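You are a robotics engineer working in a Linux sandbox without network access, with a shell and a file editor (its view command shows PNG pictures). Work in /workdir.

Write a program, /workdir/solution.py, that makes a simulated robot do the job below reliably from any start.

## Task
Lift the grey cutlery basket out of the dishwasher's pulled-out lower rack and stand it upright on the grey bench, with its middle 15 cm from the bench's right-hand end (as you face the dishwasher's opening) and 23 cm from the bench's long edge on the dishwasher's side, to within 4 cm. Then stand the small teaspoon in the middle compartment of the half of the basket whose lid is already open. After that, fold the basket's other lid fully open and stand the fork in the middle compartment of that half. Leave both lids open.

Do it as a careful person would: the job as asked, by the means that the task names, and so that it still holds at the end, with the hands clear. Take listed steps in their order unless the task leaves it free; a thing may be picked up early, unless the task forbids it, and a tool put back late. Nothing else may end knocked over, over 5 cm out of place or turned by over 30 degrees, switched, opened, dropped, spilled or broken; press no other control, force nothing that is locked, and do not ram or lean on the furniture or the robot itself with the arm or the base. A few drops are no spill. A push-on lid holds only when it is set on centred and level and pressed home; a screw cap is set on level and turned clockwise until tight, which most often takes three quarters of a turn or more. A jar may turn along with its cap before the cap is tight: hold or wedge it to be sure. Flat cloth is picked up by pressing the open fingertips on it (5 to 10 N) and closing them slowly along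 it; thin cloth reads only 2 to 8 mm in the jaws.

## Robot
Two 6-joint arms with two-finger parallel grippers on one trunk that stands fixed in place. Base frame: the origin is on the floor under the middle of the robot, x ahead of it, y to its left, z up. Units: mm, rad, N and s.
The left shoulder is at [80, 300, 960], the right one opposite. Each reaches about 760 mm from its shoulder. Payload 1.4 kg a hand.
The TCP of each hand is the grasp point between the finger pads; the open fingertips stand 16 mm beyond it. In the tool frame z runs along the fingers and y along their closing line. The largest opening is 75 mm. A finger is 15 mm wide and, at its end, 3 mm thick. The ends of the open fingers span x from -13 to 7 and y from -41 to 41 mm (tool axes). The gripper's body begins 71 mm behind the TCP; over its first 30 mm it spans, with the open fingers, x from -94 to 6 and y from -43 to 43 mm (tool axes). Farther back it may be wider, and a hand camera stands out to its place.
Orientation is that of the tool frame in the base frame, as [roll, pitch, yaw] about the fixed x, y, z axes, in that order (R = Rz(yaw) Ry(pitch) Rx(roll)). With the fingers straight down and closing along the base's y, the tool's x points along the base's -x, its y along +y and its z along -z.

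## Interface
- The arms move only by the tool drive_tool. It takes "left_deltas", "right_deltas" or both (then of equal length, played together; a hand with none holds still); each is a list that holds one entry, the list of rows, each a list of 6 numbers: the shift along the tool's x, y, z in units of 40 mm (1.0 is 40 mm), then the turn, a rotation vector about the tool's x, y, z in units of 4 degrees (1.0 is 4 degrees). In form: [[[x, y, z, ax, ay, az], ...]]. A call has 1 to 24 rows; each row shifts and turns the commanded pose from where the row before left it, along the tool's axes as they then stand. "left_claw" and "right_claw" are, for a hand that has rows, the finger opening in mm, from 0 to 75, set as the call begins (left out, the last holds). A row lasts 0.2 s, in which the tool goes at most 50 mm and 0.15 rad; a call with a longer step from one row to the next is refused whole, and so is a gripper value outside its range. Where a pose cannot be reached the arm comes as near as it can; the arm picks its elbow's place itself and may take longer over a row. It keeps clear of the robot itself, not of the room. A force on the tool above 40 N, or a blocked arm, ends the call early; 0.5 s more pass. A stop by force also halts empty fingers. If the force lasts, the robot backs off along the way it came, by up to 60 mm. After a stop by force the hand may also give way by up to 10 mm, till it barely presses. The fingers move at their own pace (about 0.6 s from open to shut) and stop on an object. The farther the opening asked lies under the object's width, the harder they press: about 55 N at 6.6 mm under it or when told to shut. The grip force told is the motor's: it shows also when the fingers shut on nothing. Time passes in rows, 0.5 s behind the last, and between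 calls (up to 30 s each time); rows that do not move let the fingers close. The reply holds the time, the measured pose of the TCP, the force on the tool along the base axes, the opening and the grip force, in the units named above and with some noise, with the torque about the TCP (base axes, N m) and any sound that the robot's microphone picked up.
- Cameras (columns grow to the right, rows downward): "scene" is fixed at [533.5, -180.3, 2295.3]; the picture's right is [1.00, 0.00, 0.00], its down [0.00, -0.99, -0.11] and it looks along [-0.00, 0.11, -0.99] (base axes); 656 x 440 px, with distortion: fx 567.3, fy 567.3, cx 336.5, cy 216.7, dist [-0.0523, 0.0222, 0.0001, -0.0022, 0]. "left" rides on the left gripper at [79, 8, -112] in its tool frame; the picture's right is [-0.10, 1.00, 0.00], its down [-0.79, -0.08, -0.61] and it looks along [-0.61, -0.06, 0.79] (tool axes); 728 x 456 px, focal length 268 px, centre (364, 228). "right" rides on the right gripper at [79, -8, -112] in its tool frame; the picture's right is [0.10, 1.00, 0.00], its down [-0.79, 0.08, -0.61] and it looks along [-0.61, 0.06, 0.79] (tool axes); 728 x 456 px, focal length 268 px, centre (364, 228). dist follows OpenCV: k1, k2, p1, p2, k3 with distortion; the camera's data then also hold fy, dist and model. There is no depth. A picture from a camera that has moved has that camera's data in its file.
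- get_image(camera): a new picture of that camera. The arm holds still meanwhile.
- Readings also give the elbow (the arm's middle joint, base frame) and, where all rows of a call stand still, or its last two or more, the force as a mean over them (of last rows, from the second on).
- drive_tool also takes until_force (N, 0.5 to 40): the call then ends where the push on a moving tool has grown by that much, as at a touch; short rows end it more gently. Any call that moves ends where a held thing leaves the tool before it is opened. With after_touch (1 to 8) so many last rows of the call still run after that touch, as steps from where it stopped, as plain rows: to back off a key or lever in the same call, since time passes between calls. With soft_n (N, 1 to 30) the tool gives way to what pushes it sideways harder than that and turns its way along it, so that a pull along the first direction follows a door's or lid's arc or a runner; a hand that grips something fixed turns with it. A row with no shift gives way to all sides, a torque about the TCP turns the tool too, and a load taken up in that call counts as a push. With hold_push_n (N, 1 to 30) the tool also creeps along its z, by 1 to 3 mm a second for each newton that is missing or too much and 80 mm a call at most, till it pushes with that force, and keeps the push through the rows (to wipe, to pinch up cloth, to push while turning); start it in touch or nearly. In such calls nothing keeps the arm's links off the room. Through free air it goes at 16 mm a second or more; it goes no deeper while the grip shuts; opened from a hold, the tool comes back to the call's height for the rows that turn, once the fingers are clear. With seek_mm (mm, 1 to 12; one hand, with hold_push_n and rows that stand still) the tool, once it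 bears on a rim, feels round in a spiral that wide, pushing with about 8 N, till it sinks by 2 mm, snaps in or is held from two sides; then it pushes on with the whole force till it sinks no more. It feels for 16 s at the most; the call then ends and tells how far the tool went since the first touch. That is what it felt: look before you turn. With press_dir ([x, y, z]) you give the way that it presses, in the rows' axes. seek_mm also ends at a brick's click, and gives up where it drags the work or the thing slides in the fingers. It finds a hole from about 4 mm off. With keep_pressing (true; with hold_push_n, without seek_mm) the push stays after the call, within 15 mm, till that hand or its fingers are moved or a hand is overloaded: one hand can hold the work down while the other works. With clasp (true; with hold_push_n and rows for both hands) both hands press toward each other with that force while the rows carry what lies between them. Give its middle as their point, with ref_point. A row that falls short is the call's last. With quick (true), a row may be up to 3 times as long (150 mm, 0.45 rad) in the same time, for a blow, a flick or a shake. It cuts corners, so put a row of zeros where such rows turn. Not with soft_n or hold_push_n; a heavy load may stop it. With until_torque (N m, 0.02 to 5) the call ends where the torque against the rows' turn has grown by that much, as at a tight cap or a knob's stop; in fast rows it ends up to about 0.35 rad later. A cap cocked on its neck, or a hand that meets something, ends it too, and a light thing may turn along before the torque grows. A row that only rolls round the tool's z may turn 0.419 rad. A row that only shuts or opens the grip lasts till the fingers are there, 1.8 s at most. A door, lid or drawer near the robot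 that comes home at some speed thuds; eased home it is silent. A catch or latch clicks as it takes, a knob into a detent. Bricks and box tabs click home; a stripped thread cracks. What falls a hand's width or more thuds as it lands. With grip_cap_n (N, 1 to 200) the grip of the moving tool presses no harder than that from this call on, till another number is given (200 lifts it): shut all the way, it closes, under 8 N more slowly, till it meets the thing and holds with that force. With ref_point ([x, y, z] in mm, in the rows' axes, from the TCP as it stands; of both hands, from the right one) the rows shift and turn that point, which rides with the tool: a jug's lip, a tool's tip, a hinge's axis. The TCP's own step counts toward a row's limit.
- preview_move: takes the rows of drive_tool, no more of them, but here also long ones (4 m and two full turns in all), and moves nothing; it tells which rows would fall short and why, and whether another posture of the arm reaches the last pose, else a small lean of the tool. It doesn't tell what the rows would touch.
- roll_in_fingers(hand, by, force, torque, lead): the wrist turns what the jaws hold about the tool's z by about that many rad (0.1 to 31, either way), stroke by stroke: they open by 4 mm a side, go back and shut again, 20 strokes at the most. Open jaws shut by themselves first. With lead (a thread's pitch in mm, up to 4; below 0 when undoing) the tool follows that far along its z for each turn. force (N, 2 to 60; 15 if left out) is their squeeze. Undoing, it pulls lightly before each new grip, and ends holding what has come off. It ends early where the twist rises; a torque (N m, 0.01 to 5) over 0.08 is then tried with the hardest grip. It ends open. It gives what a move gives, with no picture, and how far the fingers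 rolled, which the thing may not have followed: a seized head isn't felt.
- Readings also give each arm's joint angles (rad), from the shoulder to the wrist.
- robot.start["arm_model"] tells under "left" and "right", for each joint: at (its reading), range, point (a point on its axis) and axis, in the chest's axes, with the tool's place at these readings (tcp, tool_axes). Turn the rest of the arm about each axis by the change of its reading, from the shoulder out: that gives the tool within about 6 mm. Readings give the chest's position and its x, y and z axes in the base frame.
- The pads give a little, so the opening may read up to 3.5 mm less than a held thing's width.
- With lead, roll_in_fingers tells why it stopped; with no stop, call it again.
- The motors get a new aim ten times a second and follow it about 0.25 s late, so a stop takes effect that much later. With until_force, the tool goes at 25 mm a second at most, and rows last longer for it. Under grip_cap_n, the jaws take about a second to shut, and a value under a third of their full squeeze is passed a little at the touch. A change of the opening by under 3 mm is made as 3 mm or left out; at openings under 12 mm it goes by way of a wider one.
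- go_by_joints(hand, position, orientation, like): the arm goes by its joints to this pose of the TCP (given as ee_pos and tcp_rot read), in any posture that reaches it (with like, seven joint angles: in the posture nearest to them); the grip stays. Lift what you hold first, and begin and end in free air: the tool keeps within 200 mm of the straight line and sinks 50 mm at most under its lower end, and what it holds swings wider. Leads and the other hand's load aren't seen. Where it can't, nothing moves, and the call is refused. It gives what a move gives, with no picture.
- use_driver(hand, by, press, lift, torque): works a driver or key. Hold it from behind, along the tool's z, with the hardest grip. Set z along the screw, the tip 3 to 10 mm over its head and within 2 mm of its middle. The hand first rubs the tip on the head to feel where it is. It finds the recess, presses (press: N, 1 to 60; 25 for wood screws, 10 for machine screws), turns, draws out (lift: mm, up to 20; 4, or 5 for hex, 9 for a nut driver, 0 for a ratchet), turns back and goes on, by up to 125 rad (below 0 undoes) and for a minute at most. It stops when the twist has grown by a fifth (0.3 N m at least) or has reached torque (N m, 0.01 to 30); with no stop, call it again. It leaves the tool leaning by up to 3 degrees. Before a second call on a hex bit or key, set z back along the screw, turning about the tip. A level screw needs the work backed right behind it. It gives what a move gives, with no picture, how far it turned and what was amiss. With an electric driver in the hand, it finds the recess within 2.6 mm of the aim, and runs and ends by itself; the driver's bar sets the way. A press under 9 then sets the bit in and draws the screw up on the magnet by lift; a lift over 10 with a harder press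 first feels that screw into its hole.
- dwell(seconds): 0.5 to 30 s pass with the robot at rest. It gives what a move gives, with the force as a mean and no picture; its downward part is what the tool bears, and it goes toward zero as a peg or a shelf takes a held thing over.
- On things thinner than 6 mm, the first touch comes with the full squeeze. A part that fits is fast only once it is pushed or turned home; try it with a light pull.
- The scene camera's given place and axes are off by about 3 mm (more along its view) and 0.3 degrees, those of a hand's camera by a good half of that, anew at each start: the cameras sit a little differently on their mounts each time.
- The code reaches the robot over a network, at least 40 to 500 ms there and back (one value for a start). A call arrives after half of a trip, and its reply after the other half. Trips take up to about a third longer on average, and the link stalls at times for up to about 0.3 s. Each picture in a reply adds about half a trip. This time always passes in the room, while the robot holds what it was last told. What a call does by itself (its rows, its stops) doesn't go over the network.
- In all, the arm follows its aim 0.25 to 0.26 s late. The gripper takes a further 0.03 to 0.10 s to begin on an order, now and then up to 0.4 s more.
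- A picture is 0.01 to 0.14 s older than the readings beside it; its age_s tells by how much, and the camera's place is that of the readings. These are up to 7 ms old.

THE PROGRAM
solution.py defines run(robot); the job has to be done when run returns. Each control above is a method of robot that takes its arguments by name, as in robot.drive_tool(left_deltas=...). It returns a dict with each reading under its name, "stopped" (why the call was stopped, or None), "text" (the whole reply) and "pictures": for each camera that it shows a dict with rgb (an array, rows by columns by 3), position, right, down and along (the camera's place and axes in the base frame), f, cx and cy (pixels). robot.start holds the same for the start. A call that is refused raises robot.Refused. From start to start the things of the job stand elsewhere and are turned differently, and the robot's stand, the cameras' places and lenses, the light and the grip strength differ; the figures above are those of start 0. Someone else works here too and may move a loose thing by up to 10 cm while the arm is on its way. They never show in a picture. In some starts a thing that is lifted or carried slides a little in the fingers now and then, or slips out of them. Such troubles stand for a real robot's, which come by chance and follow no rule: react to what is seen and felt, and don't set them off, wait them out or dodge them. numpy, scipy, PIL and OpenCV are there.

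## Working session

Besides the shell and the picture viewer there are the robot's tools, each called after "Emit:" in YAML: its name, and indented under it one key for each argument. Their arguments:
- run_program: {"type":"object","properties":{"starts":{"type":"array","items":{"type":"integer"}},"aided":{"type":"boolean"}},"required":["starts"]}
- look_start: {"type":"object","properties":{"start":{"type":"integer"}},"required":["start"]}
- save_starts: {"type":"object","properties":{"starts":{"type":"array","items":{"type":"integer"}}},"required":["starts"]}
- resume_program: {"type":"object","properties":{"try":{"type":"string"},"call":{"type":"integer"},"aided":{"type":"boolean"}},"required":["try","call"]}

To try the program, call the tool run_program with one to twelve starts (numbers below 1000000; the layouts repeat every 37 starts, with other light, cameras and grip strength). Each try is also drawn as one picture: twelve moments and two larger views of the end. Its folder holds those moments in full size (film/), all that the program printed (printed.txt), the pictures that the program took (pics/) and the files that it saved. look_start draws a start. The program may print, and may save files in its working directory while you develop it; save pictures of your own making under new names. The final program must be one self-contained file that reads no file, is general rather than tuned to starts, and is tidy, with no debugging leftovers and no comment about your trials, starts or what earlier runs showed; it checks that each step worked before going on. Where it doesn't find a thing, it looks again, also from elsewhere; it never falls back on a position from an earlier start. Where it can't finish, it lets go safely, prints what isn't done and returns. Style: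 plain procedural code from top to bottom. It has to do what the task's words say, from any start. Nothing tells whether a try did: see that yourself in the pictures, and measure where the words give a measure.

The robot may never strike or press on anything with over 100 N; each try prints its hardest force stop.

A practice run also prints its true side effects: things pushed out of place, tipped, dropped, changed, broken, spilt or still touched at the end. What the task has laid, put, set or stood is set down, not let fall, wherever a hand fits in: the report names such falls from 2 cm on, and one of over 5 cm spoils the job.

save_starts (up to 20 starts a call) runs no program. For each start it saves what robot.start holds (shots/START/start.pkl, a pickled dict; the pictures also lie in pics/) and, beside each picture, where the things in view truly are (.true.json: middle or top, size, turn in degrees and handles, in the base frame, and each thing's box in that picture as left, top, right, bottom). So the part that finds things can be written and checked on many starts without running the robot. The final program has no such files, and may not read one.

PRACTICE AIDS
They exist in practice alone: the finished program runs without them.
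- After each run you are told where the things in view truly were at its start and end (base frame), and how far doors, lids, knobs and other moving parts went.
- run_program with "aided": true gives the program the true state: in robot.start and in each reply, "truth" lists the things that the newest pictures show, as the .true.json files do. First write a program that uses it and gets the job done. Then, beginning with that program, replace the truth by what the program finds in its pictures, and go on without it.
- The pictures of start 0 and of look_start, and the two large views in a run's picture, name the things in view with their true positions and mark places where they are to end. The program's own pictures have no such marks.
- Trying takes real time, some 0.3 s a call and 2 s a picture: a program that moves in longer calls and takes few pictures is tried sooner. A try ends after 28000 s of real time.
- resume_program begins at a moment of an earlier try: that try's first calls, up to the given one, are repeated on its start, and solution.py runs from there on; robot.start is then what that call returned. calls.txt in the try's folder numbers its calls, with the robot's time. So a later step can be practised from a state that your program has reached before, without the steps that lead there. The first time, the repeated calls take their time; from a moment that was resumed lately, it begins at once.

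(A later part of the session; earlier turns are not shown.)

```bash
cd /workdir; ls; ls parts; wc -l parts/*; ls runs | tail -8; cat dev/mk.sh
```

```text
__pycache__
dev
parts
pics
runs
shots
solution.py
start0
view
00_head.py
10_geometry.py
20_vision.py
25_cutlery.py
30_planning.py
40_motion.py
45_looking.py
50_basket.py
55_lids.py
60_cutlery.py
90_run.py
   53 parts/00_head.py
  124 parts/10_geometry.py
  248 parts/20_vision.py
   98 parts/25_cutlery.py
  182 parts/30_planning.py
  192 parts/40_motion.py
  166 parts/45_looking.py
  206 parts/50_basket.py
   45 parts/55_lids.py
  266 parts/60_cutlery.py
   62 parts/90_run.py
 1642 total
016_start21
016_start5
017_start0
017_start12
017_start5
018_start0
018_start13
018_start8
#!/bin/bash
# mk.sh [extra files]: development build
cd /workdir; python3 - "$@" <<'P'
import glob,sys
open('solution.py','w').write('\n\n\n'.join(open(f).read().strip('\n') for f in sorted(glob.glob('parts/[0-9]*.py'))+sys.argv[1:]+['dev/log_tail.py'])+'\n')
P
python3 -m py_compile solution.py
```

```bash
cd /workdir; cat parts/00_head* parts/10_geometry* parts/20_vision*
```

```text
"""Moves the cutlery basket from the dishwasher to the bench and stands the teaspoon and the fork in it.

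Lengths are in mm, angles in rad, and a pose is a 4 x 4 matrix in the robot's base frame.
"""
import cv2
import numpy as np
from numpy.linalg import inv, norm
from scipy.optimize import least_squares
from scipy.spatial.transform import Rotation

DEG = np.pi / 180

# The robot.
SIDE = {'left': -1, 'right': 1}
UPPER_ARM, FOREARM, WRIST_LINK, HAND_LINK = 264, np.array([245., 0, 60]), 74, np.array([44, 0, 166.3])
JOINT_LOW = np.array([-2.583, -1.536, 0.035, -1.536, 0.035, -2.059])
JOINT_HIGH = np.array([3.019, 2.059, 3.054, 1.536, 3.107, 2.059])
FRICTION = np.array([0.12, 0.33, 0.3, 0.22, 0.24, 0.27]) * DEG
FINGERTIP = np.array([-3., 0, 16])
EMPTY, ON_EDGE = 0.35, 4  # openings read with nothing in the jaws, and with cutlery that has rolled onto its edge
OFFSET_SPREAD = np.array([0.6, 3, 4, 5, 2, 3]) * DEG
PARKED = np.array([0, -45, 112, 78, 90, 0]) * DEG
AT_WORK = np.array([0, 28, 103, 49, 90, 0]) * DEG

# The furniture.
BENCH_TOP, BENCH_WIDTH = 710, 730
RACK_FLOOR, RACK_GRIP_HEIGHT = 837, 1020

# The basket, in its own frame: origin under its middle, y along its handle, x toward the half that is shut at first.
BAR_MIDDLE, BAR_BOW, POST = 213.3, 13.5, 106.5
HINGE, LID_WIDTH, TAB_END, LID_OPEN = (12, 128), 70, 79, 86 * DEG
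BOTH_OPEN = {1: LID_OPEN, -1: LID_OPEN}
LIFT, SAG, LEANS = 200, 30, np.array([0, 3, 6, 8]) * DEG

# The cutlery as it lies, from the handle's end to the head: place along it, half width, height of its edge.
CUTLERY = {
    'teaspoon': np.array([[-70, 2.5, 4], [-67, 4.5, 3.5], [-56, 5, 3], [-40, 4.8, 4], [-10, 3.2, 9], [12, 2.6, 13], [20, 2.8, 11.5],
                          [24, 4.8, 10.5], [30, 11, 9], [38, 14.2, 8.5], [46, 14.7, 8.5], [55, 13.2, 8.5], [63, 9.8, 9], [68, 5.5, 9],
                          [70, 1, 8.5]]),
    'fork': np.array([[-97.5, 2.3, 5], [-94, 6, 4.5], [-80, 6.3, 3], [-50, 6.2, 5.5], [-20, 4.8, 9.5], [5, 3.2, 12], [15, 3.7, 13],
                      [25, 7, 12], [35, 11, 10], [45, 12.7, 6.5], [60, 13, 2.5], [80, 12.2, 10], [97.5, 10.7, 21]]),
}
END_GRIPS, RELAY_GRIPS = {'teaspoon': [-48], 'fork': [-72, -56]}, {'teaspoon': [-48, -25], 'fork': [-56, -25]}
HALF = {'teaspoon': -1, 'fork': 1}

NO_LOAD = np.zeros((0, 4))
NOW, ARM, WORLD = {}, {}, {}  # the newest readings, each arm's state, and what is known of the room


class Setback(Exception):
    """A step did not go as it should."""


# ---------------------------------------------------------------- geometry and kinematics

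def turn(axis, angle):
    """Rotation matrices about the x, y or z axis (0, 1, 2), for one angle or many."""
    c, s = np.cos(angle), np.sin(angle)
    i, j = (axis + 1) % 3, (axis + 2) % 3
    rot = np.zeros(np.shape(angle) + (3, 3))
    rot[..., axis, axis] = 1
    rot[..., i, i], rot[..., i, j], rot[..., j, i], rot[..., j, j] = c, -s, s, c
    return rot


def spin(vector):
    return Rotation.from_rotvec(vector).as_matrix()


def spin_vector(rot):
    return Rotation.from_matrix(rot).as_rotvec()


def unit(v):
    return v / norm(v, axis=-1, keepdims=True)


def heading(v):
    return np.arctan2(v[1], v[0])


def pose_of(position, rot=np.eye(3)):
    pose = np.zeros(np.broadcast_shapes(np.shape(position)[:-1], rot.shape[:-2]) + (4, 4))
    pose[..., :3, :3], pose[..., :3, 3], pose[..., 3, 3] = rot, position, 1
    return pose


def upright(position, yaw):
    return pose_of(position, turn(2, yaw))


def shifted(pose, shift):
    """The pose moved along the base axes."""
    return pose_of(pose[..., :3, 3] + shift, pose[..., :3, :3])


def backed(poses, distance):
    """Tool poses drawn back along the fingers."""
    return poses @ pose_of([0, 0, -distance])


def raised(poses, heights):
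    """Ways straight up from each of the poses."""
    return np.stack([shifted(poses, [0, 0, height]) for height in heights], -3)


def combinations(*values):
    return [grid.ravel() for grid in np.meshgrid(*values, indexing='ij')]


def apply(pose, points):
    return np.asarray(points, float) @ pose[:3, :3].T + pose[:3, 3]


def apply_each(poses, points):
    return points @ poses[:, :3, :3].transpose(0, 2, 1) + poses[:, None, :3, 3]


def pointing(yaw, pitch, roll=0.0):
    """Tool axes with the fingers along yaw and pitched down; at no roll the camera is underneath."""
    return turn(2, yaw) @ turn(1, pitch + np.pi / 2) @ turn(2, roll)


def between(start, end, step=25.0, turn_step=0.07):
    """Poses along the straight way from start to end, the end included."""
    twist = spin_vector(end[:3, :3] @ start[:3, :3].T)
    shift = end[:3, 3] - start[:3, 3]
    count = int(max(norm(shift) / step, norm(twist) / turn_step)) + 1
    part = np.arange(1, count + 1)[:, None] / count
    return pose_of(start[:3, 3] + part * shift, spin(part * twist) @ start[:3, :3])


def bows(start, end, count, spread):
    """Ways from start to end: the straight one, then ever more bowed ones; spread is for x, y, z and yaw."""
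    straight = between(start, end, 20, 0.08)
    swell = np.sin(np.linspace(0, np.pi, len(straight) + 1)[1:])[:, None]
    bow = np.random.default_rng(0).normal(size=(count, 1, 4)) * spread * np.linspace(0, 1, count)[:, None, None] * swell
    return pose_of(straight[:, :3, 3] + bow[..., :3], turn(2, bow[..., 3]) @ straight[:, :3, :3])


def links(hand, q):
    """Tool pose, and the shoulder, elbow, wrist and hand joints, for joint angles of shape (..., 6)."""
    side = SIDE[hand]
    swing = turn(2, side * q[..., 0])
    shoulder = [60, -300 * side, 960] + swing @ [20, 0, 0]
    elbow = shoulder + swing @ turn(1, q[..., 1]) @ [0, 0, UPPER_ARM]
    wrist = elbow + swing @ turn(1, q[..., 1] + q[..., 2] - np.pi / 2) @ FOREARM
    bend = swing @ turn(1, q[..., 1] + q[..., 2] + q[..., 3] - np.pi / 2)
    knuckle = wrist + bend @ [WRIST_LINK, 0, 0]
    rot = bend @ turn(2, side * (np.pi / 2 - q[..., 4])) @ turn(0, side * q[..., 5]) @ turn(1, np.pi / 2)
    return pose_of(knuckle + rot @ HAND_LINK, rot), shoulder, elbow, wrist, knuckle, bend[..., 2]


def tool_at(hand, q):
    return links(hand, q)[0]


def joints_for(hand, pose):
    """Joint angles for tool poses of shape (..., 4, 4); NaN where the arm is too short."""
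    side = SIDE[hand]
    x, y, z = np.moveaxis(pose[..., :3, 3] - pose[..., :3, :3] @ HAND_LINK - [60, -300 * side, 960], -1, 0)
    swing = np.arctan2(y, x)
    rot = turn(2, -swing) @ pose[..., :3, :3] @ turn(1, -np.pi / 2)
    yaw = np.arcsin(np.clip(rot[..., 1, 0], -1, 1))
    pitch = np.arctan2(-rot[..., 2, 0], rot[..., 0, 0])
    rest = turn(2, -yaw) @ turn(1, -pitch) @ rot
    out, up = np.hypot(x, y) - 20 - WRIST_LINK * np.cos(pitch), z + WRIST_LINK * np.sin(pitch)
    lower = norm(FOREARM)
    cos = (out ** 2 + up ** 2 - UPPER_ARM ** 2 - lower ** 2) / (2 * UPPER_ARM * lower)
    fold = np.arccos(np.where(np.abs(cos) <= 1, cos, np.nan))
    lift = np.arctan2(out, up) - np.arctan2(lower * np.sin(fold), UPPER_ARM + lower * np.cos(fold))
    elbow = fold + np.arctan2(FOREARM[2], FOREARM[0])
    wrist = (pitch - lift - elbow + 1.5 * np.pi) % (2 * np.pi) - np.pi
    roll = np.arctan2(rest[..., 2, 1], rest[..., 1, 1])
    return np.stack([side * swing, lift, elbow, wrist, np.pi / 2 - side * yaw, side * roll], -1)


# ---------------------------------------------------------------- pictures

def camera_of(reply, name):
    """A picture with its lens and its pose, whose axes are the picture's right, down and along.

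    Its light is the logarithm of its colours, with tint counting more than shade, and NaN where the hand hides the room.
    """
    picture = reply['pictures'][name]
    rgb, axes = np.asarray(picture['rgb'], np.float32), np.array([picture['right'], picture['down'], picture['along']]).T
    lens = np.array([[picture['f'], 0, picture['cx']], [0, picture.get('fy', picture['f']), picture['cy']], [0, 0, 1]])
    light = np.log(cv2.GaussianBlur(rgb, (0, 0), 0.6) + 8)
    return {'name': name, 'rgb': rgb, 'light': 5 * light - 4 * light.mean(2, keepdims=True), 'lens': lens,
            'dist': np.array(picture.get('dist', np.zeros(5)), float), 'pose': pose_of(picture['position'], spin(spin_vector(axes)))}


def project(cam, points):
    local = apply(inv(cam['pose']), points)
    x, y = np.moveaxis(np.clip(local[..., :2] / np.maximum(local[..., 2:], 1e-3), -3, 3), -1, 0)
    k1, k2, p1, p2, k3 = cam['dist']
    r2 = x * x + y * y
    gain = 1 + r2 * (k1 + r2 * (k2 + r2 * k3))
    bent = [x * gain + 2 * p1 * x * y + p2 * (r2 + 2 * x * x), y * gain + 2 * p2 * x * y + p1 * (r2 + 2 * y * y)]
    return np.stack(bent, -1) * np.diag(cam['lens'])[:2] + cam['lens'][:2, 2]


def rays(cam, pixels):
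    flat = cv2.undistortPoints(np.asarray(pixels, float).reshape(-1, 1, 2), cam['lens'], cam['dist'])[:, 0]
    return unit(np.c_[flat, np.ones(len(flat))]) @ cam['pose'][:3, :3].T


def on_level(cam, pixels, height):
    way, eye = rays(cam, pixels), cam['pose'][:3, 3]
    return eye + way * (height - eye[2]) / way[:, 2:]


def sample(image, pixels):
    """The image at a two-dimensional array of pixel places; NaN outside it."""
    return cv2.remap(image, pixels.astype(np.float32), None, cv2.INTER_LINEAR,
                     borderMode=cv2.BORDER_CONSTANT, borderValue=(np.nan,) * 4)


def hide_hand(cam, tool, opening):
    """Marks the part of a hand camera's picture that shows the hand itself."""
    finger = np.array([[7, -2, 18], [7, 6, 18], [-10, -2, 18], [8, 26, -48], [8, 30, -72], [8, -2, -72], [-95, -2, -55]]) + [0, opening / 2, 0]
    body = [(x, y, z) for x in (-95, 10) for y in (-48, 48) for z in (-65, -150)]
    for part in (finger, finger * [1, -1, 1], body):
        cv2.fillConvexPoly(cam['light'], cv2.convexHull(np.int32(project(cam, apply(tool, part)))), (np.nan,) * 3)


def in_view(cam, pixels):
    return np.isfinite(sample(cam['light'], pixels[None])[0, :, 0])


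def edge_misfit(cam):
    """A function that tells how far each straight edge in the picture is from running in given directions."""
    grey = np.uint8(255 * (cam['rgb'].mean(2) / 255) ** 0.7)
    ends = cv2.createLineSegmentDetector().detect(grey)[0][:, 0]
    length = norm(ends[:, :2] - ends[:, 2:], axis=1)
    useful = (length > 18) & in_view(cam, (ends[:, :2] + ends[:, 2:]) / 2)
    ends, length = ends[useful], length[useful]
    first, second = rays(cam, ends[:, :2]), rays(cam, ends[:, 2:])
    normal, middle = unit(np.cross(first, second)), unit(first + second)

    def misfit(directions):
        error = directions @ normal.T / np.sqrt(np.maximum(1 - (directions @ middle.T) ** 2, 0.01))
        return np.take_along_axis(error, np.abs(error).argmin(-2)[..., None, :], -2)[..., 0, :]
    return misfit, length


def level_directions(cam):
    """Yaws in a quarter turn, and how much straight edge runs along or across each."""
    misfit, length = edge_misfit(cam)
    yaws = np.arange(0, 90, 0.1) * DEG
    return yaws, np.exp(-(misfit(turn(2, -yaws)[:, :2]) / 0.015) ** 2) @ length


def camera_twist(cam, yaws):
    """The small rotation that squares the picture with the room's edges, and its covariance."""
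    misfit, length = edge_misfit(cam)
    room = np.vstack([turn(2, -yaw)[:2] for yaw in yaws] + [[0, 0, 1]])
    tries = np.mgrid[-9:10, -9:10, -9:10].reshape(3, -1).T * DEG
    support = np.concatenate([np.exp(-(misfit(room @ spin(part)) / 0.015) ** 2) @ length for part in np.array_split(tries, 20)])
    fit = least_squares(lambda twist: misfit(room @ spin(twist)) * np.sqrt(length) / 0.04, tries[support.argmax()], loss='cauchy')
    return fit.x, inv(fit.jac.T @ fit.jac + np.eye(3))


# ---------------------------------------------------------------- finding the basket and the furniture

def teal_patches(cam):
    """The outlines of the teal things in the picture, as arrays of pixel places."""
    red, green, blue = cv2.split(cv2.GaussianBlur(cam['rgb'], (0, 0), 0.7))
    teal = (np.minimum(green, 1.3 * blue) - red) / (green + red + 16)
    teal = (teal - np.percentile(teal[teal < 0.08], 75)) * (blue < 1.4 * green)
    level = np.maximum(0.06, 0.4 * cv2.dilate(teal, np.ones((5, 5))))
    fine = np.uint8(cv2.resize(teal - level, None, fx=2, fy=2) > 0)
    outlines = cv2.findContours(fine, cv2.RETR_EXTERNAL, cv2.CHAIN_APPROX_NONE)[0]
    return [outline[:, 0] / 2 - 0.25 for outline in outlines if cv2.contourArea(outline) > 60]


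def handle_distance(points):
    """Signed distance from points in the basket's frame to its arched handle."""
    x, y, z = np.abs(points[..., 0]), np.abs(points[..., 1]), points[..., 2]
    arch = np.abs(np.maximum(z - BAR_MIDDLE + BAR_BOW * (y / POST) ** 2, y - POST))
    across, through = x - 6.8, np.maximum(arch - 2.3, 131 - z)
    return np.hypot(np.maximum(across, 0), np.maximum(through, 0)) + np.minimum(np.maximum(across, through), 0) - 3.4


def nearest_to_handle(basket, eyes, ways):
    """For each ray, the point where it comes closest to the handle, in the basket's frame."""
    eyes, ways = apply(inv(basket), eyes)[:, None], (ways @ basket[:3, :3])[:, None]
    depth = np.sum(([0, 0, 180] - eyes) * ways, -1)
    for steps in (np.arange(-130, 131, 4), np.arange(-3, 3.1, 0.75)):
        points = eyes + (depth + steps)[..., None] * ways
        depth = depth + steps[handle_distance(points).argmin(1), None]
    return (eyes + depth[..., None] * ways)[:, 0], depth[:, 0]


def outline_rays(cam, basket, within):
    """For the teal outlines near the handle: eye, ray, outward direction and angle per pixel, one row a point."""
    rows = [np.zeros((0, 10))]
    for outline in teal_patches(cam):
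        outward = unit(np.roll(outline, -4, 0) - np.roll(outline, 4, 0) + 1e-6)[:, ::-1] * [-1, 1]
        chosen = np.flatnonzero(in_view(cam, outline + 2 * outward))[::1 + len(outline) // 400]
        if len(chosen) > 20:
            way = rays(cam, outline[chosen])
            eye, beside = np.tile(cam['pose'][:3, 3], (len(way), 1)), rays(cam, (outline + outward)[chosen]) - way
            near = handle_distance(nearest_to_handle(basket, eye, way)[0]) < within
            rows.append(np.c_[eye, way, unit(beside), norm(beside, axis=1)][near & (near.mean() > 0.3)])
    return np.vstack(rows)


def fit_basket(cam, basket, spread):
    """The basket's pose from the outline of its handle, or None.

    spread tells how far the guess may be off: along the basket's x, y and z, then about them.
    A seventh unknown is by how many pixels the light makes the handle look stouter.
    """
    rows = outline_rays(cam, basket, 2.5 * spread[0] + 10)
    if len(rows) < 60:
        return None
    bar, change, spread = pose_of([0, 0, BAR_MIDDLE]), np.zeros(7), np.r_[spread, 0.4]
    for loose in np.r_[np.geomspace(1.5 * spread[0], 0.3, 24), [0.3] * 6]:
        found = basket @ bar @ pose_of(change[:3], spin(change[3:6])) @ inv(bar)
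        points, depth = nearest_to_handle(found, rows[:, :3], rows[:, 3:6])
        pixel = np.abs(depth) * rows[:, 9]
        error = handle_distance(points) - change[6] * pixel
        normal = handle_distance(points[:, None] + 0.3 * np.eye(3)) - handle_distance(points[:, None] - 0.3 * np.eye(3))
        way, outward = rows[:, 3:6] @ found[:3, :3], rows[:, 6:9] @ found[:3, :3]
        normal = unit(normal - way * np.sum(normal * way, 1, keepdims=True) + 1e-9)
        facing = np.sum(normal * outward, 1) > 0.6
        slope, scale = np.c_[normal, np.cross(points - bar[:3, 3], normal), pixel], np.hypot(loose, 0.7 * pixel)
        weight = 0.2 * facing / (scale * (1 + (error / scale / 1.5) ** 2)) ** 2
        stiffness = slope.T @ (slope * weight[:, None]) + np.diag(1 / np.square(spread))
        change = change + np.linalg.solve(stiffness, slope.T @ (weight * error) - change / np.square(spread))
    close = facing & (np.abs(error) < 0.6 + pixel)
    fit_basket.info = close.mean(), change[6], np.ptp(points[close, 1]) if close.any() else 0  #D
    return found if close.mean() > 0.35 and np.ptp(points[close, 1]) > 70 else None


def hinge(basket, half, angle):
    """The frame of the lid of one half (+1 or -1): x runs from the hinge to the tab, z is the lid's upper face."""
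    return basket @ upright([half * HINGE[0], 0, HINGE[1]], np.pi * (half < 0)) @ pose_of([0, 0, 0], turn(1, -angle))


def lid_angle(cam, basket, half):
    """The angle at which the grid of the lid fits the picture best, and how well it fits there."""
    ribs = [(x, y, 0, 0, 1) for x in (10, 24, 45, 58) for y in np.arange(-97.5, 98, 15)]
    bars = [(x, y, 0, 1, 0) for x in (35, LID_WIDTH - 1.5) for y in np.arange(-90, 91, 15)]
    grid = np.array(ribs + bars)
    across, along = 4.5 * grid[:, [3, 4, 2]], 4 * grid[:, [4, 3, 2]]
    shifts = np.mgrid[-3:3.1:1.5, -4:4.1:1.33, 0:1].reshape(3, -1).T[:, None]
    light = cam['light'].mean(2)
    fits = []
    for angle in np.arange(-2, 92, 0.75) * DEG:
        lid = hinge(basket, half, angle)
        middle, *round_it = (sample(light, project(cam, apply(lid, grid[:, :3] + shifts + step)))
                             for step in (0, across, -across, along, -along))
        change = np.tanh(np.abs(np.array(round_it) - middle) / 0.3)
        fits.append((np.nan_to_num(change[:2].min(0) - change[2:].mean(0)).mean(1).max(), angle))
    return max(fits)[::-1]


def teal_bars(cam, height):
    """Middle, yaw and length of each slender teal thing, taken to lie at the given height."""
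    bars = []
    for outline in teal_patches(cam):
        flat = np.float32(on_level(cam, outline, height)[:, :2])
        along = cv2.fitLine(flat, cv2.DIST_HUBER, 0, 0.01, 0.01)[:2, 0]
        lengthwise, crosswise = flat @ along, flat @ [-along[1], along[0]]
        if np.ptp(lengthwise) > 120:
            middle = turn(2, heading(along)) @ [(lengthwise.min() + lengthwise.max()) / 2, np.median(crosswise), height]
            bars.append((middle, heading(along), np.ptp(lengthwise)))
    return bars


def find_dishwasher(cam):
    """Poses of the rack's grip (y points the way the rack is pulled out) and of the basket behind it."""
    yaws, support = level_directions(cam)
    for grip, grip_yaw, grip_length in teal_bars(cam, RACK_GRIP_HEIGHT):
        for bar, bar_yaw, bar_length in teal_bars(cam, RACK_FLOOR + BAR_MIDDLE):
            if abs(np.cos(bar_yaw - grip_yaw)) > 0.5 or norm(grip - bar) > 300 or bar_length < grip_length + 15:
                continue
            off = (yaws - grip_yaw + np.pi / 4) % (np.pi / 2) - np.pi / 4
            yaw = grip_yaw + off[np.argmax(support * (np.abs(off) < 5 * DEG))]
            yaw += np.pi * (turn(2, yaw)[:, 1] @ (grip - bar) < 0)
            across = bar_yaw + np.pi / 2
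            across += np.pi * (turn(2, across)[:, 0] @ bar > 0)
            basket = fit_basket(cam, upright(bar - [0, 0, BAR_MIDDLE], across), [10, 10, 1, 0.01, 0.01, 0.1])
            if basket is not None:
                return upright(grip * [1, 1, 0], yaw), basket
    return None


def plan_view(cam, frame, xs, ys):
    """The picture laid flat on the frame's xy plane; rows run along ys and columns along xs."""
    x, y = np.meshgrid(xs, ys)
    return sample(cam['rgb'], project(cam, apply(frame, np.stack([x, y, 0 * x], -1))))


def find_bench(cam, washer):
    """Pose of the bench top's corner between its right-hand end and its edge on the dishwasher's side.

    x runs along that edge and y across the bench.
    """
    yaws, support = level_directions(cam)
    off = (yaws - heading(washer[:, 0]) + np.pi / 4) % (np.pi / 2) - np.pi / 4
    best, corner = 0, None
    for _ in range(2):
        peak = off[support.argmax()]
        support = support * (np.abs(off - peak) > 4 * DEG)
        frame = upright(washer[:3, 3] + [0, 0, BENCH_TOP], heading(washer[:, 0]) + peak)
        xs, ys = np.arange(-1000, 600, 2.0), np.arange(-600, 900, 2.0)
        view = cv2.GaussianBlur(plan_view(cam, frame, xs, ys), (0, 0), 1)
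        light = np.log(view.mean(2) + 4)
        tint = (view[..., 0] - view[..., 2]) / (view.sum(2) + 12)
        front = norm(np.stack(np.meshgrid(xs, ys - 350), -1), axis=2) < 110
        unlike = np.maximum(np.abs(tint - np.nanmedian(tint[front])) / 0.14, (np.nanmedian(light[front]) - light) / 1.8)
        grey = np.clip(1.5 - 2 * unlike, 0, 1)
        end = np.nansum(grey[:, 4:] - grey[:, :-4], 0)
        edge = np.nansum(grey[4:] - grey[:-4], 1)
        span = BENCH_WIDTH // 2
        edges = edge[:-span] - edge[span:]
        if min(end.max(), edges.max()) > max(best, 60):
            best = min(end.max(), edges.max())
            corner = frame @ pose_of([xs[end.argmax() + 2], ys[edges.argmax() + 2], 0])
    return corner
```

```bash
cd /workdir; cat parts/25_cutlery* parts/30_planning*
```

```text
# ---------------------------------------------------------------- finding the cutlery

def outline_of(name):
    """Points all round a piece of cutlery, in its own frame, and their outward normals."""
    shape = CUTLERY[name]
    loop = np.vstack([shape, shape[::-1] * [1, -1, 1], shape[:1]])
    run = np.r_[0, np.cumsum(norm(np.diff(loop, axis=0), axis=1))]
    places = np.arange(0, run[-1], 2.5)
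    points, ahead = (np.stack([np.interp(places + more, run, column) for column in loop.T], 1) for more in (0, 0.1))
    return points, unit((ahead - points)[:, [1, 0, 2]] * [-1, 1, 0])


def outline_strength(cam, points, normals, poses, width):
    """For each pose, how well the picture has an edge all along the outline and a calm surface beyond."""
    edge, beside = (project(cam, apply_each(poses, spots)) for spots in (points, points + width * normals))
    inside, outside, beyond = (sample(cam['light'], edge + out * (beside - edge)) for out in (-1, 1, 3))
    shading = outside - beyond
    signs = np.nan_to_num(np.tanh(norm(inside - outside - 0.8 * shading, axis=2)) - np.tanh(norm(shading, axis=2)))
    headward = points[:, 0] > np.percentile(points[:, 0], 58)
    parts = np.array([np.average(signs, 1, 1e-6 + (1 + 3 * normals[:, 0] ** 2) * (side * points[:, 1] > 0) * end)
                      for side in (1, -1) for end in (headward, ~headward)])
    return parts.mean(0) - 0.7 * parts.std(0)


def fit_outline(cam, points, normals, pose, spread):
    """The pose near a guess at which the outline fits best, and its strength; spread is in the pose's axes."""
    pixel = norm(pose[:3, 3] - cam['pose'][:3, 3]) / cam['lens'][0, 0]
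    random, middle, deviation = np.random.default_rng(0), np.zeros(6), np.diag(spread)
    for width in np.geomspace(max(2.6, pixel), np.clip(2 * pixel, 1, max(1.65, pixel)), 9):
        tries = middle + random.normal(size=(400, 6)) @ deviation
        strength = outline_strength(cam, points, normals, pose @ pose_of(tries[:, :3], spin(tries[:, 3:])), width)
        best = tries[np.argsort(0.002 * np.square(tries / spread).sum(1) - strength)[:30]]
        middle, deviation = best.mean(0), np.linalg.cholesky(np.cov(best.T) + np.diag(np.square(spread)) * 1e-4).T
    pose = pose @ pose_of(middle[:3], spin(middle[3:]))
    return pose, outline_strength(cam, points, normals, pose[None], width)[0]


def track_piece(cam, name, pose, pivot, spread):
    """Like fit_outline, for as much of a piece as is in view; spread is about a pivot in the piece's frame."""
    points, normals = outline_of(name)
    seen = in_view(cam, project(cam, apply(pose, points + 5 * normals))) & in_view(cam, project(cam, apply(pose, points + [6, 0, 0])))
    if seen.sum() < 30:
        return pose, 0
    found, strength = fit_outline(cam, points[seen] - pivot, normals[seen], pose @ pose_of(pivot), spread)
    return found @ pose_of(-pivot), strength


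def within_bench(places):
    """How far each place is inside the bench's edges."""
    along, across = np.moveaxis(apply(inv(WORLD['bench']), places)[..., :2], -1, 0)
    return np.min([along, across, BENCH_WIDTH - across], 0)


def bare_bench(cam, places):
    """Whether each place is on the bench top and not hidden from the camera by the robot, the dishwasher or the basket."""
    eye, bare = cam['pose'][:3, 3], within_bench(places) > 2
    inverses, sizes = around_basket(cam['name'], 'bench', *CUTLERY)
    body, size = box(WORLD['basket'], (-90, 90), (-120, 120), (0, 135))
    for inverse, size in zip([*inverses, inv(body)], [*sizes, size]):
        size, start, way = size + 8, apply(inverse, eye), (places[::3, ::3] - eye) @ inverse[:3, :3].T + 1e-6
        enter, leave = np.sort([(-size - start) / way, (size - start) / way], 0)
        passes = np.maximum(enter.max(-1), 0) > np.minimum(leave.min(-1), 1)
        bare &= np.kron(passes, np.ones((3, 3), bool))[:len(places), :len(places)]
    return bare


def find_cutlery(cam, centre, reach, height_doubt):
    """(merit, name, pose) of what looks like a fork or a teaspoon within reach of a place, the likeliest first."""
    step = 2.0
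    span = np.arange(-reach - 120, reach + 120, step)
    places = np.stack([*np.meshgrid(span + centre[0], span + centre[1]), np.full((len(span), len(span)), BENCH_TOP)], -1)
    view = sample(cam['light'], project(cam, places + [0, 0, 7]))
    known = np.isfinite(view).all(2) & bare_bench(cam, places)
    if not known.any():
        return []
    view[~known] = np.median(view[known], 0)
    ground = cv2.medianBlur(np.uint8(np.clip(view * 36, 0, 255)), 25) / 36
    odd = np.float32(np.tanh(norm(view - ground, axis=2) / 0.8) * known)
    allowed = known & (norm(places[..., :2] - centre[:2], axis=2) < reach) & (within_bench(places) > 20)
    finds = []
    for name in CUTLERY:
        matches, tried = [], []
        for yaw in np.arange(0, 360, 4) * DEG:
            body = np.zeros((115, 115), np.uint8)
            cv2.fillPoly(body, [np.int32(((outline_of(name)[0] @ turn(2, yaw).T)[:, :2] / step + 57) * 16)], 1, shift=4)
            ring = cv2.dilate(body, np.ones((11, 11))) - cv2.dilate(body, np.ones((3, 3)))
            score = cv2.filter2D(odd, -1, np.float32(body / body.sum() - 1.5 * ring / ring.sum())) * allowed
            matches.append((score.max(), places.reshape(-1, 3)[score.argmax()], yaw))
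        for score, place, yaw in sorted(matches, key=lambda match: -match[0]):
            if len(tried) < 4 and score > 0.1 and all(norm(place - p) > 40 or np.cos(yaw - y) < 0.9 for p, y in tried):
                tried.append((place, yaw))
                pose, strength = fit_outline(cam, *outline_of(name), upright(place, yaw), [7, 3, height_doubt, 1e-3, 1e-3, 0.05])
                finds.append((strength * (1.15 if name == 'fork' else 1), name, pose))
    distinct = []
    for find in sorted(finds, key=lambda find: -find[0]):
        if all((np.abs(apply(inv(pose), find[2][:3, 3])[:2]) > [90, 20]).any() for _, _, pose in distinct):
            distinct.append(find)
    return distinct
# ---------------------------------------------------------------- keeping clear of things

def box(pose, xs, ys, zs):
    spans = np.array([xs, ys, zs], float)
    return pose @ pose_of(spans.mean(1)), np.ptp(spans, axis=1) / 2


def supposing(changes, function, *args):
    """What the function would give if the room were so changed."""
    real = dict(WORLD)
    WORLD.update(changes)
    try:
        return function(*args)
    finally:
        WORLD.update(real)


def obstacles(hand, skip=()):
    """Boxes round all that this hand's arm must not meet, but for the named things."""
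    base = np.eye(4)
    things = {'robot': [box(base, (-80, 162), (-432, 432), (793, 856)), box(base, (-40, 40), (-40, 40), (856, 2000))]
              + [box(base, (12, 108), (y - 48, y + 48), (856, 925)) for y in (-300, 300)]}
    for beside in set(SIDE) - {hand}:
        tool, shoulder, elbow, wrist = links(beside, read_joints(beside) + ARM[beside]['offset'])[:4]
        things['arm', beside] = [box(tool, (-100, 100), (-62, 62), (-240, 16))]
        for a, b in ((shoulder, elbow), (elbow, wrist)):
            along = turn(2, heading(b - a)) @ turn(1, np.arccos(unit(b - a)[2]))
            things['arm', beside].append(box(pose_of(a, along), (-60, 60), (-45, 45), (-45, norm(b - a) + 45)))
    if 'bench' in WORLD:
        washer = WORLD['washer']
        things['bench'] = [box(WORLD['bench'], (0, 1700), (0, BENCH_WIDTH), (-100, 0))]
        things['washer'] = [box(washer, (-300, 300), (-500, 138), (BENCH_TOP, 790)), box(washer, (-275, 275), (-500, 110), (790, 835)),
                            box(washer, (-305, 305), (-1100, -478), (0, 1650)), box(washer, (-95, 95), (-15, 12), (950, 1032))]
        things['rack'] = [box(washer, (-260, 260), (-500, 8), (835, 980))]
    if 'basket' in WORLD:
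        basket = WORLD['basket']
        things['basket'] = [box(basket, (-3, 3), (-113, 113), (0, 120)), box(basket, (-13, 13), (-113, 113), (120, 131))]
        things['bar'] = [box(basket, (-10, 10), (-45, 45), (205, 219))]
        for half in (1, -1):
            things['basket'] += [box(basket, (half * 76, half * 81), (-113, 113), (0, 128)),
                                 box(basket, (-81, 81), (half * 28, half * 113), (0, 90)),
                                 box(basket, (-81, 81), (half * 108, half * 113), (90, 128)),
                                 box(basket, (-10, 10), (half * 100, half * 113), (128, 207))]
            things['bar'].append(box(basket, (-10, 10), (half * 45, half * 100), (196, 216)))
            lid = hinge(basket, half, WORLD['lids'][half])
            things['basket'] += [box(lid, (0, LID_WIDTH), (-99, 99), (-3, 3)), box(lid, (LID_WIDTH, TAB_END), (-20, 20), (-3, 3))]
    for name, pose in WORLD['lying'].items():
        things[name] = [box(pose, CUTLERY[name][[0, -1], 0], (-14, 14), (0, CUTLERY[name][:, 2].max()))]
    for name, half in WORLD['standing'].items():
        things[name] = [box(WORLD['basket'], (half * 10, half * 110), (-60, 60), (90, np.ptp(CUTLERY[name][:, 0])))]
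    boxes = [one for name, group in things.items() if name not in skip for one in group]
    return inv(np.array([pose for pose, _ in boxes])), np.array([size for _, size in boxes])


def around_basket(hand, *more):
    return obstacles(hand, skip=('basket', 'bar', *WORLD['standing'], *more))


def hand_balls(claw):
    """Balls (x, y, z, radius) in the tool frame that stand for the hand; those of the fingertips come first."""
    fin = [(5, 14), (-8, 14), (5, 5), (-15, 5), (5, -5), (-25, -5), (5, -15), (-35, -15), (5, -25), (-20, -25), (-46, -25),
           (5, -35), (-57, -35), (5, -45), (-30, -45), (-72, -45), (4, -55), (-20, -55), (-45, -55), (-70, -55), (-91, -55)]
    balls = [(x, side * (claw / 2 + 2 + face * 0.3 * (14 - z)), z, 2) for x, z in fin for side in (1, -1) for face in (0, 1)]
    balls += [(x, y, -73, 12) for x in (-6, -32, -58, -84) for y in (-34, -11, 11, 34)]
    balls += [(-44, 0, z, 31) for z in (-105, -135, -165)]
    return np.array(balls + [(x, 0, -112, 12) for x in (0, 20, 40, 60)] + [(87, 0, -114, 22)], float)


def balls_of(name):
    """Balls round the basket's foot and rim or along a piece's edge, in its own frame."""
    if name in CUTLERY:
        return np.array([(*point, 1.5) for point in outline_of(name)[0][::3]])
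    ring = [(x, y) for x in (-76, 76) for y in (-108, -54, 0, 54, 108)] + [(x, y) for x in (-25, 25) for y in (-108, 108)]
    return np.array([(x, y, z, 5) for x, y in ring for z in (5, 70, 123)], float)


def carried(name, grip):
    """A thing's balls as seen from the tool that grips it so."""
    balls = balls_of(name)
    return np.c_[apply(inv(grip), balls[:, :3]), balls[:, 3]]


def arm_balls(hand, q, claw, load):
    """Centres and radii of balls round the hand, its load and the arm, for joint angles of shape (n, 6)."""
    tool, shoulder, elbow, wrist, knuckle, motor = links(hand, q)
    local = np.vstack([hand_balls(claw), load])
    centres = apply_each(tool, local[:, :3])
    limbs = [(knuckle + 70 * motor, 38), (wrist + 50 * motor, 35), (wrist, 42), (elbow, 55), ((shoulder + elbow) / 2, 40)]
    limbs += [(elbow + part * (wrist - elbow), 38) for part in (0.2, 0.4, 0.6, 0.8)]
    return np.concatenate([centres, np.stack([c for c, _ in limbs], 1)], 1), np.r_[local[:, 3], [r for _, r in limbs]]


def box_distance(boxes, points):
    """Signed distance from each point to the nearest box."""
    flat, nearest = points.reshape(-1, 3).T.astype(np.float32), np.inf
    for inverse, size in zip(*map(np.float32, boxes)):
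        over = np.abs(inverse[:3, :3] @ flat + inverse[:3, 3:]) - size[:, None]
        nearest = np.minimum(nearest, np.sqrt(np.square(np.maximum(over, 0)).sum(0)) + np.minimum(over.max(0), 0))
    return nearest.reshape(points.shape[:-1])


def room_to_stand(name, poses):
    """The room round a thing in each of these poses on the bench, toward other things and toward the bench's edges."""
    balls = balls_of(name)
    points = apply_each(poses, balls[:, :3])
    boxes = around_basket(None, 'bench') if name == 'basket' else obstacles(None, skip=('bench', name))
    return np.minimum(box_distance(boxes, points) - balls[:, 3], within_bench(points)).min(1)


def clearance(hand, q, boxes, claw, load=NO_LOAD, tips=True):
    """The room that the arm has at each set of joint angles, toward the boxes and toward its own links."""
    centres, radii = arm_balls(hand, q + ARM[hand]['offset'], claw, load)
    gaps = (box_distance(boxes, centres) - radii)[:, 0 if tips else 16:].min(1)
    shoulder, elbow, wrist = links(hand, q + ARM[hand]['offset'])[1:4]
    outlying = np.r_[0, len(hand_balls(claw)) - 1 + np.arange(len(load) + 1)]
    for a, b in ((shoulder - [0, 0, 60], elbow), (elbow, wrist)):
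        offset, limb = centres[:, outlying] - a[:, None], (b - a)[:, None]
        part = np.clip((offset * limb).sum(2) / np.square(limb).sum(2), 0, 1)[..., None]
        gaps = np.minimum(gaps, (norm(offset - part * limb, axis=2) - radii[outlying] - 35).min(1))
    outward = np.sum((links(hand, q)[4] - shoulder) * turn(2, SIDE[hand] * q[:, 0])[:, :, 0], 1)
    return np.minimum(gaps, outward - 10)


def joint_room(q):
    """How far the nearest joint is from its limit, or the elbow from being straight."""
    return np.nan_to_num(np.minimum(np.minimum(q - JOINT_LOW, JOINT_HIGH - q).min(-1), q[..., 2] - 0.42), nan=-1)


def ease(hand, poses, boxes, claw, load=NO_LOAD, tips=True):
    """A mark in mm for each of n ways through k tool poses, shape (n, k, 4, 4); above zero it can be done."""
    q = joints_to_reach(hand, poses)
    marks = 200 * (joint_room(q).min(1) - 1.5 * DEG)
    able = marks > 0
    if able.any():
        gaps = clearance(hand, q[able].reshape(-1, 6), boxes, claw, load, tips)
        marks[able] = np.minimum(marks[able], gaps.reshape(able.sum(), -1).min(1))
    return marks


def whim(count):
    """Random additions to marks, which grow with each setback so that a choice that failed is not made for ever."""
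    return np.random.default_rng(WORLD['setbacks']).normal(size=count) * min(2 * WORLD['setbacks'], 6)


def joint_way(start, end, step):
    """Joint angles from start to end, the end included, so close that the tool moves by about step between them."""
    count = int(np.abs(end - start) @ [400, 350, 300, 200, 150, 60] / step) + 1
    return np.linspace(start, end, count + 1)[1:]


def route(hand, start, goal):
    """Sets of joint angles that lead to the goal through free air, or None."""
    boxes, claw, load = obstacles(hand), ARM[hand]['claw'], ARM[hand]['load']
    ends = np.array([start, goal])
    end_gaps = clearance(hand, ends, boxes, claw, load)

    def free(a, b):
        q = joint_way(a, b, 25)
        needed = np.minimum(30, (end_gaps - 3 + 50 * norm(q[:, None] - ends, axis=2)).min(1))
        return all((clearance(hand, q[k::4], boxes, claw, load) > needed[k::4]).all() for k in range(min(4, len(q))))

    def straightened(way):
        if len(way) < 3:
            return way[1:]
        skip = next(k for k in range(len(way) - 1, 0, -1) if k == 1 or free(way[0], way[k]))
        return [way[skip]] + straightened(way[skip:])

    if free(start, goal):
        return [goal]
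    random, trees = np.random.default_rng(len(ARM[hand]['trail'])), ([[start]], [[goal]])
    for k in range(800):
        own, opposite = trees[k % 2], trees[1 - k % 2]
        way = own[-1 if random.random() < 0.5 else random.integers(len(own))]
        vias = np.clip(way[-1] + random.normal(size=(16, 6)) * random.uniform(0.05, 0.35), JOINT_LOW + 3 * DEG, JOINT_HIGH - 3 * DEG)
        worth = np.minimum(clearance(hand, vias, boxes, claw, load), 70) - 30 * norm(vias - opposite[0][0], axis=1)
        via = vias[np.argmax(worth - 1000 * (joint_room(vias) < 0))]
        if free(way[-1], via):
            own.append(way + [via])
            for onward in (opposite[0], min(opposite, key=lambda other_way: norm(other_way[-1] - via))):
                if free(via, onward[-1]):
                    return straightened((own[-1] + onward[::-1])[::1 - 2 * (k % 2)])
    return None
```

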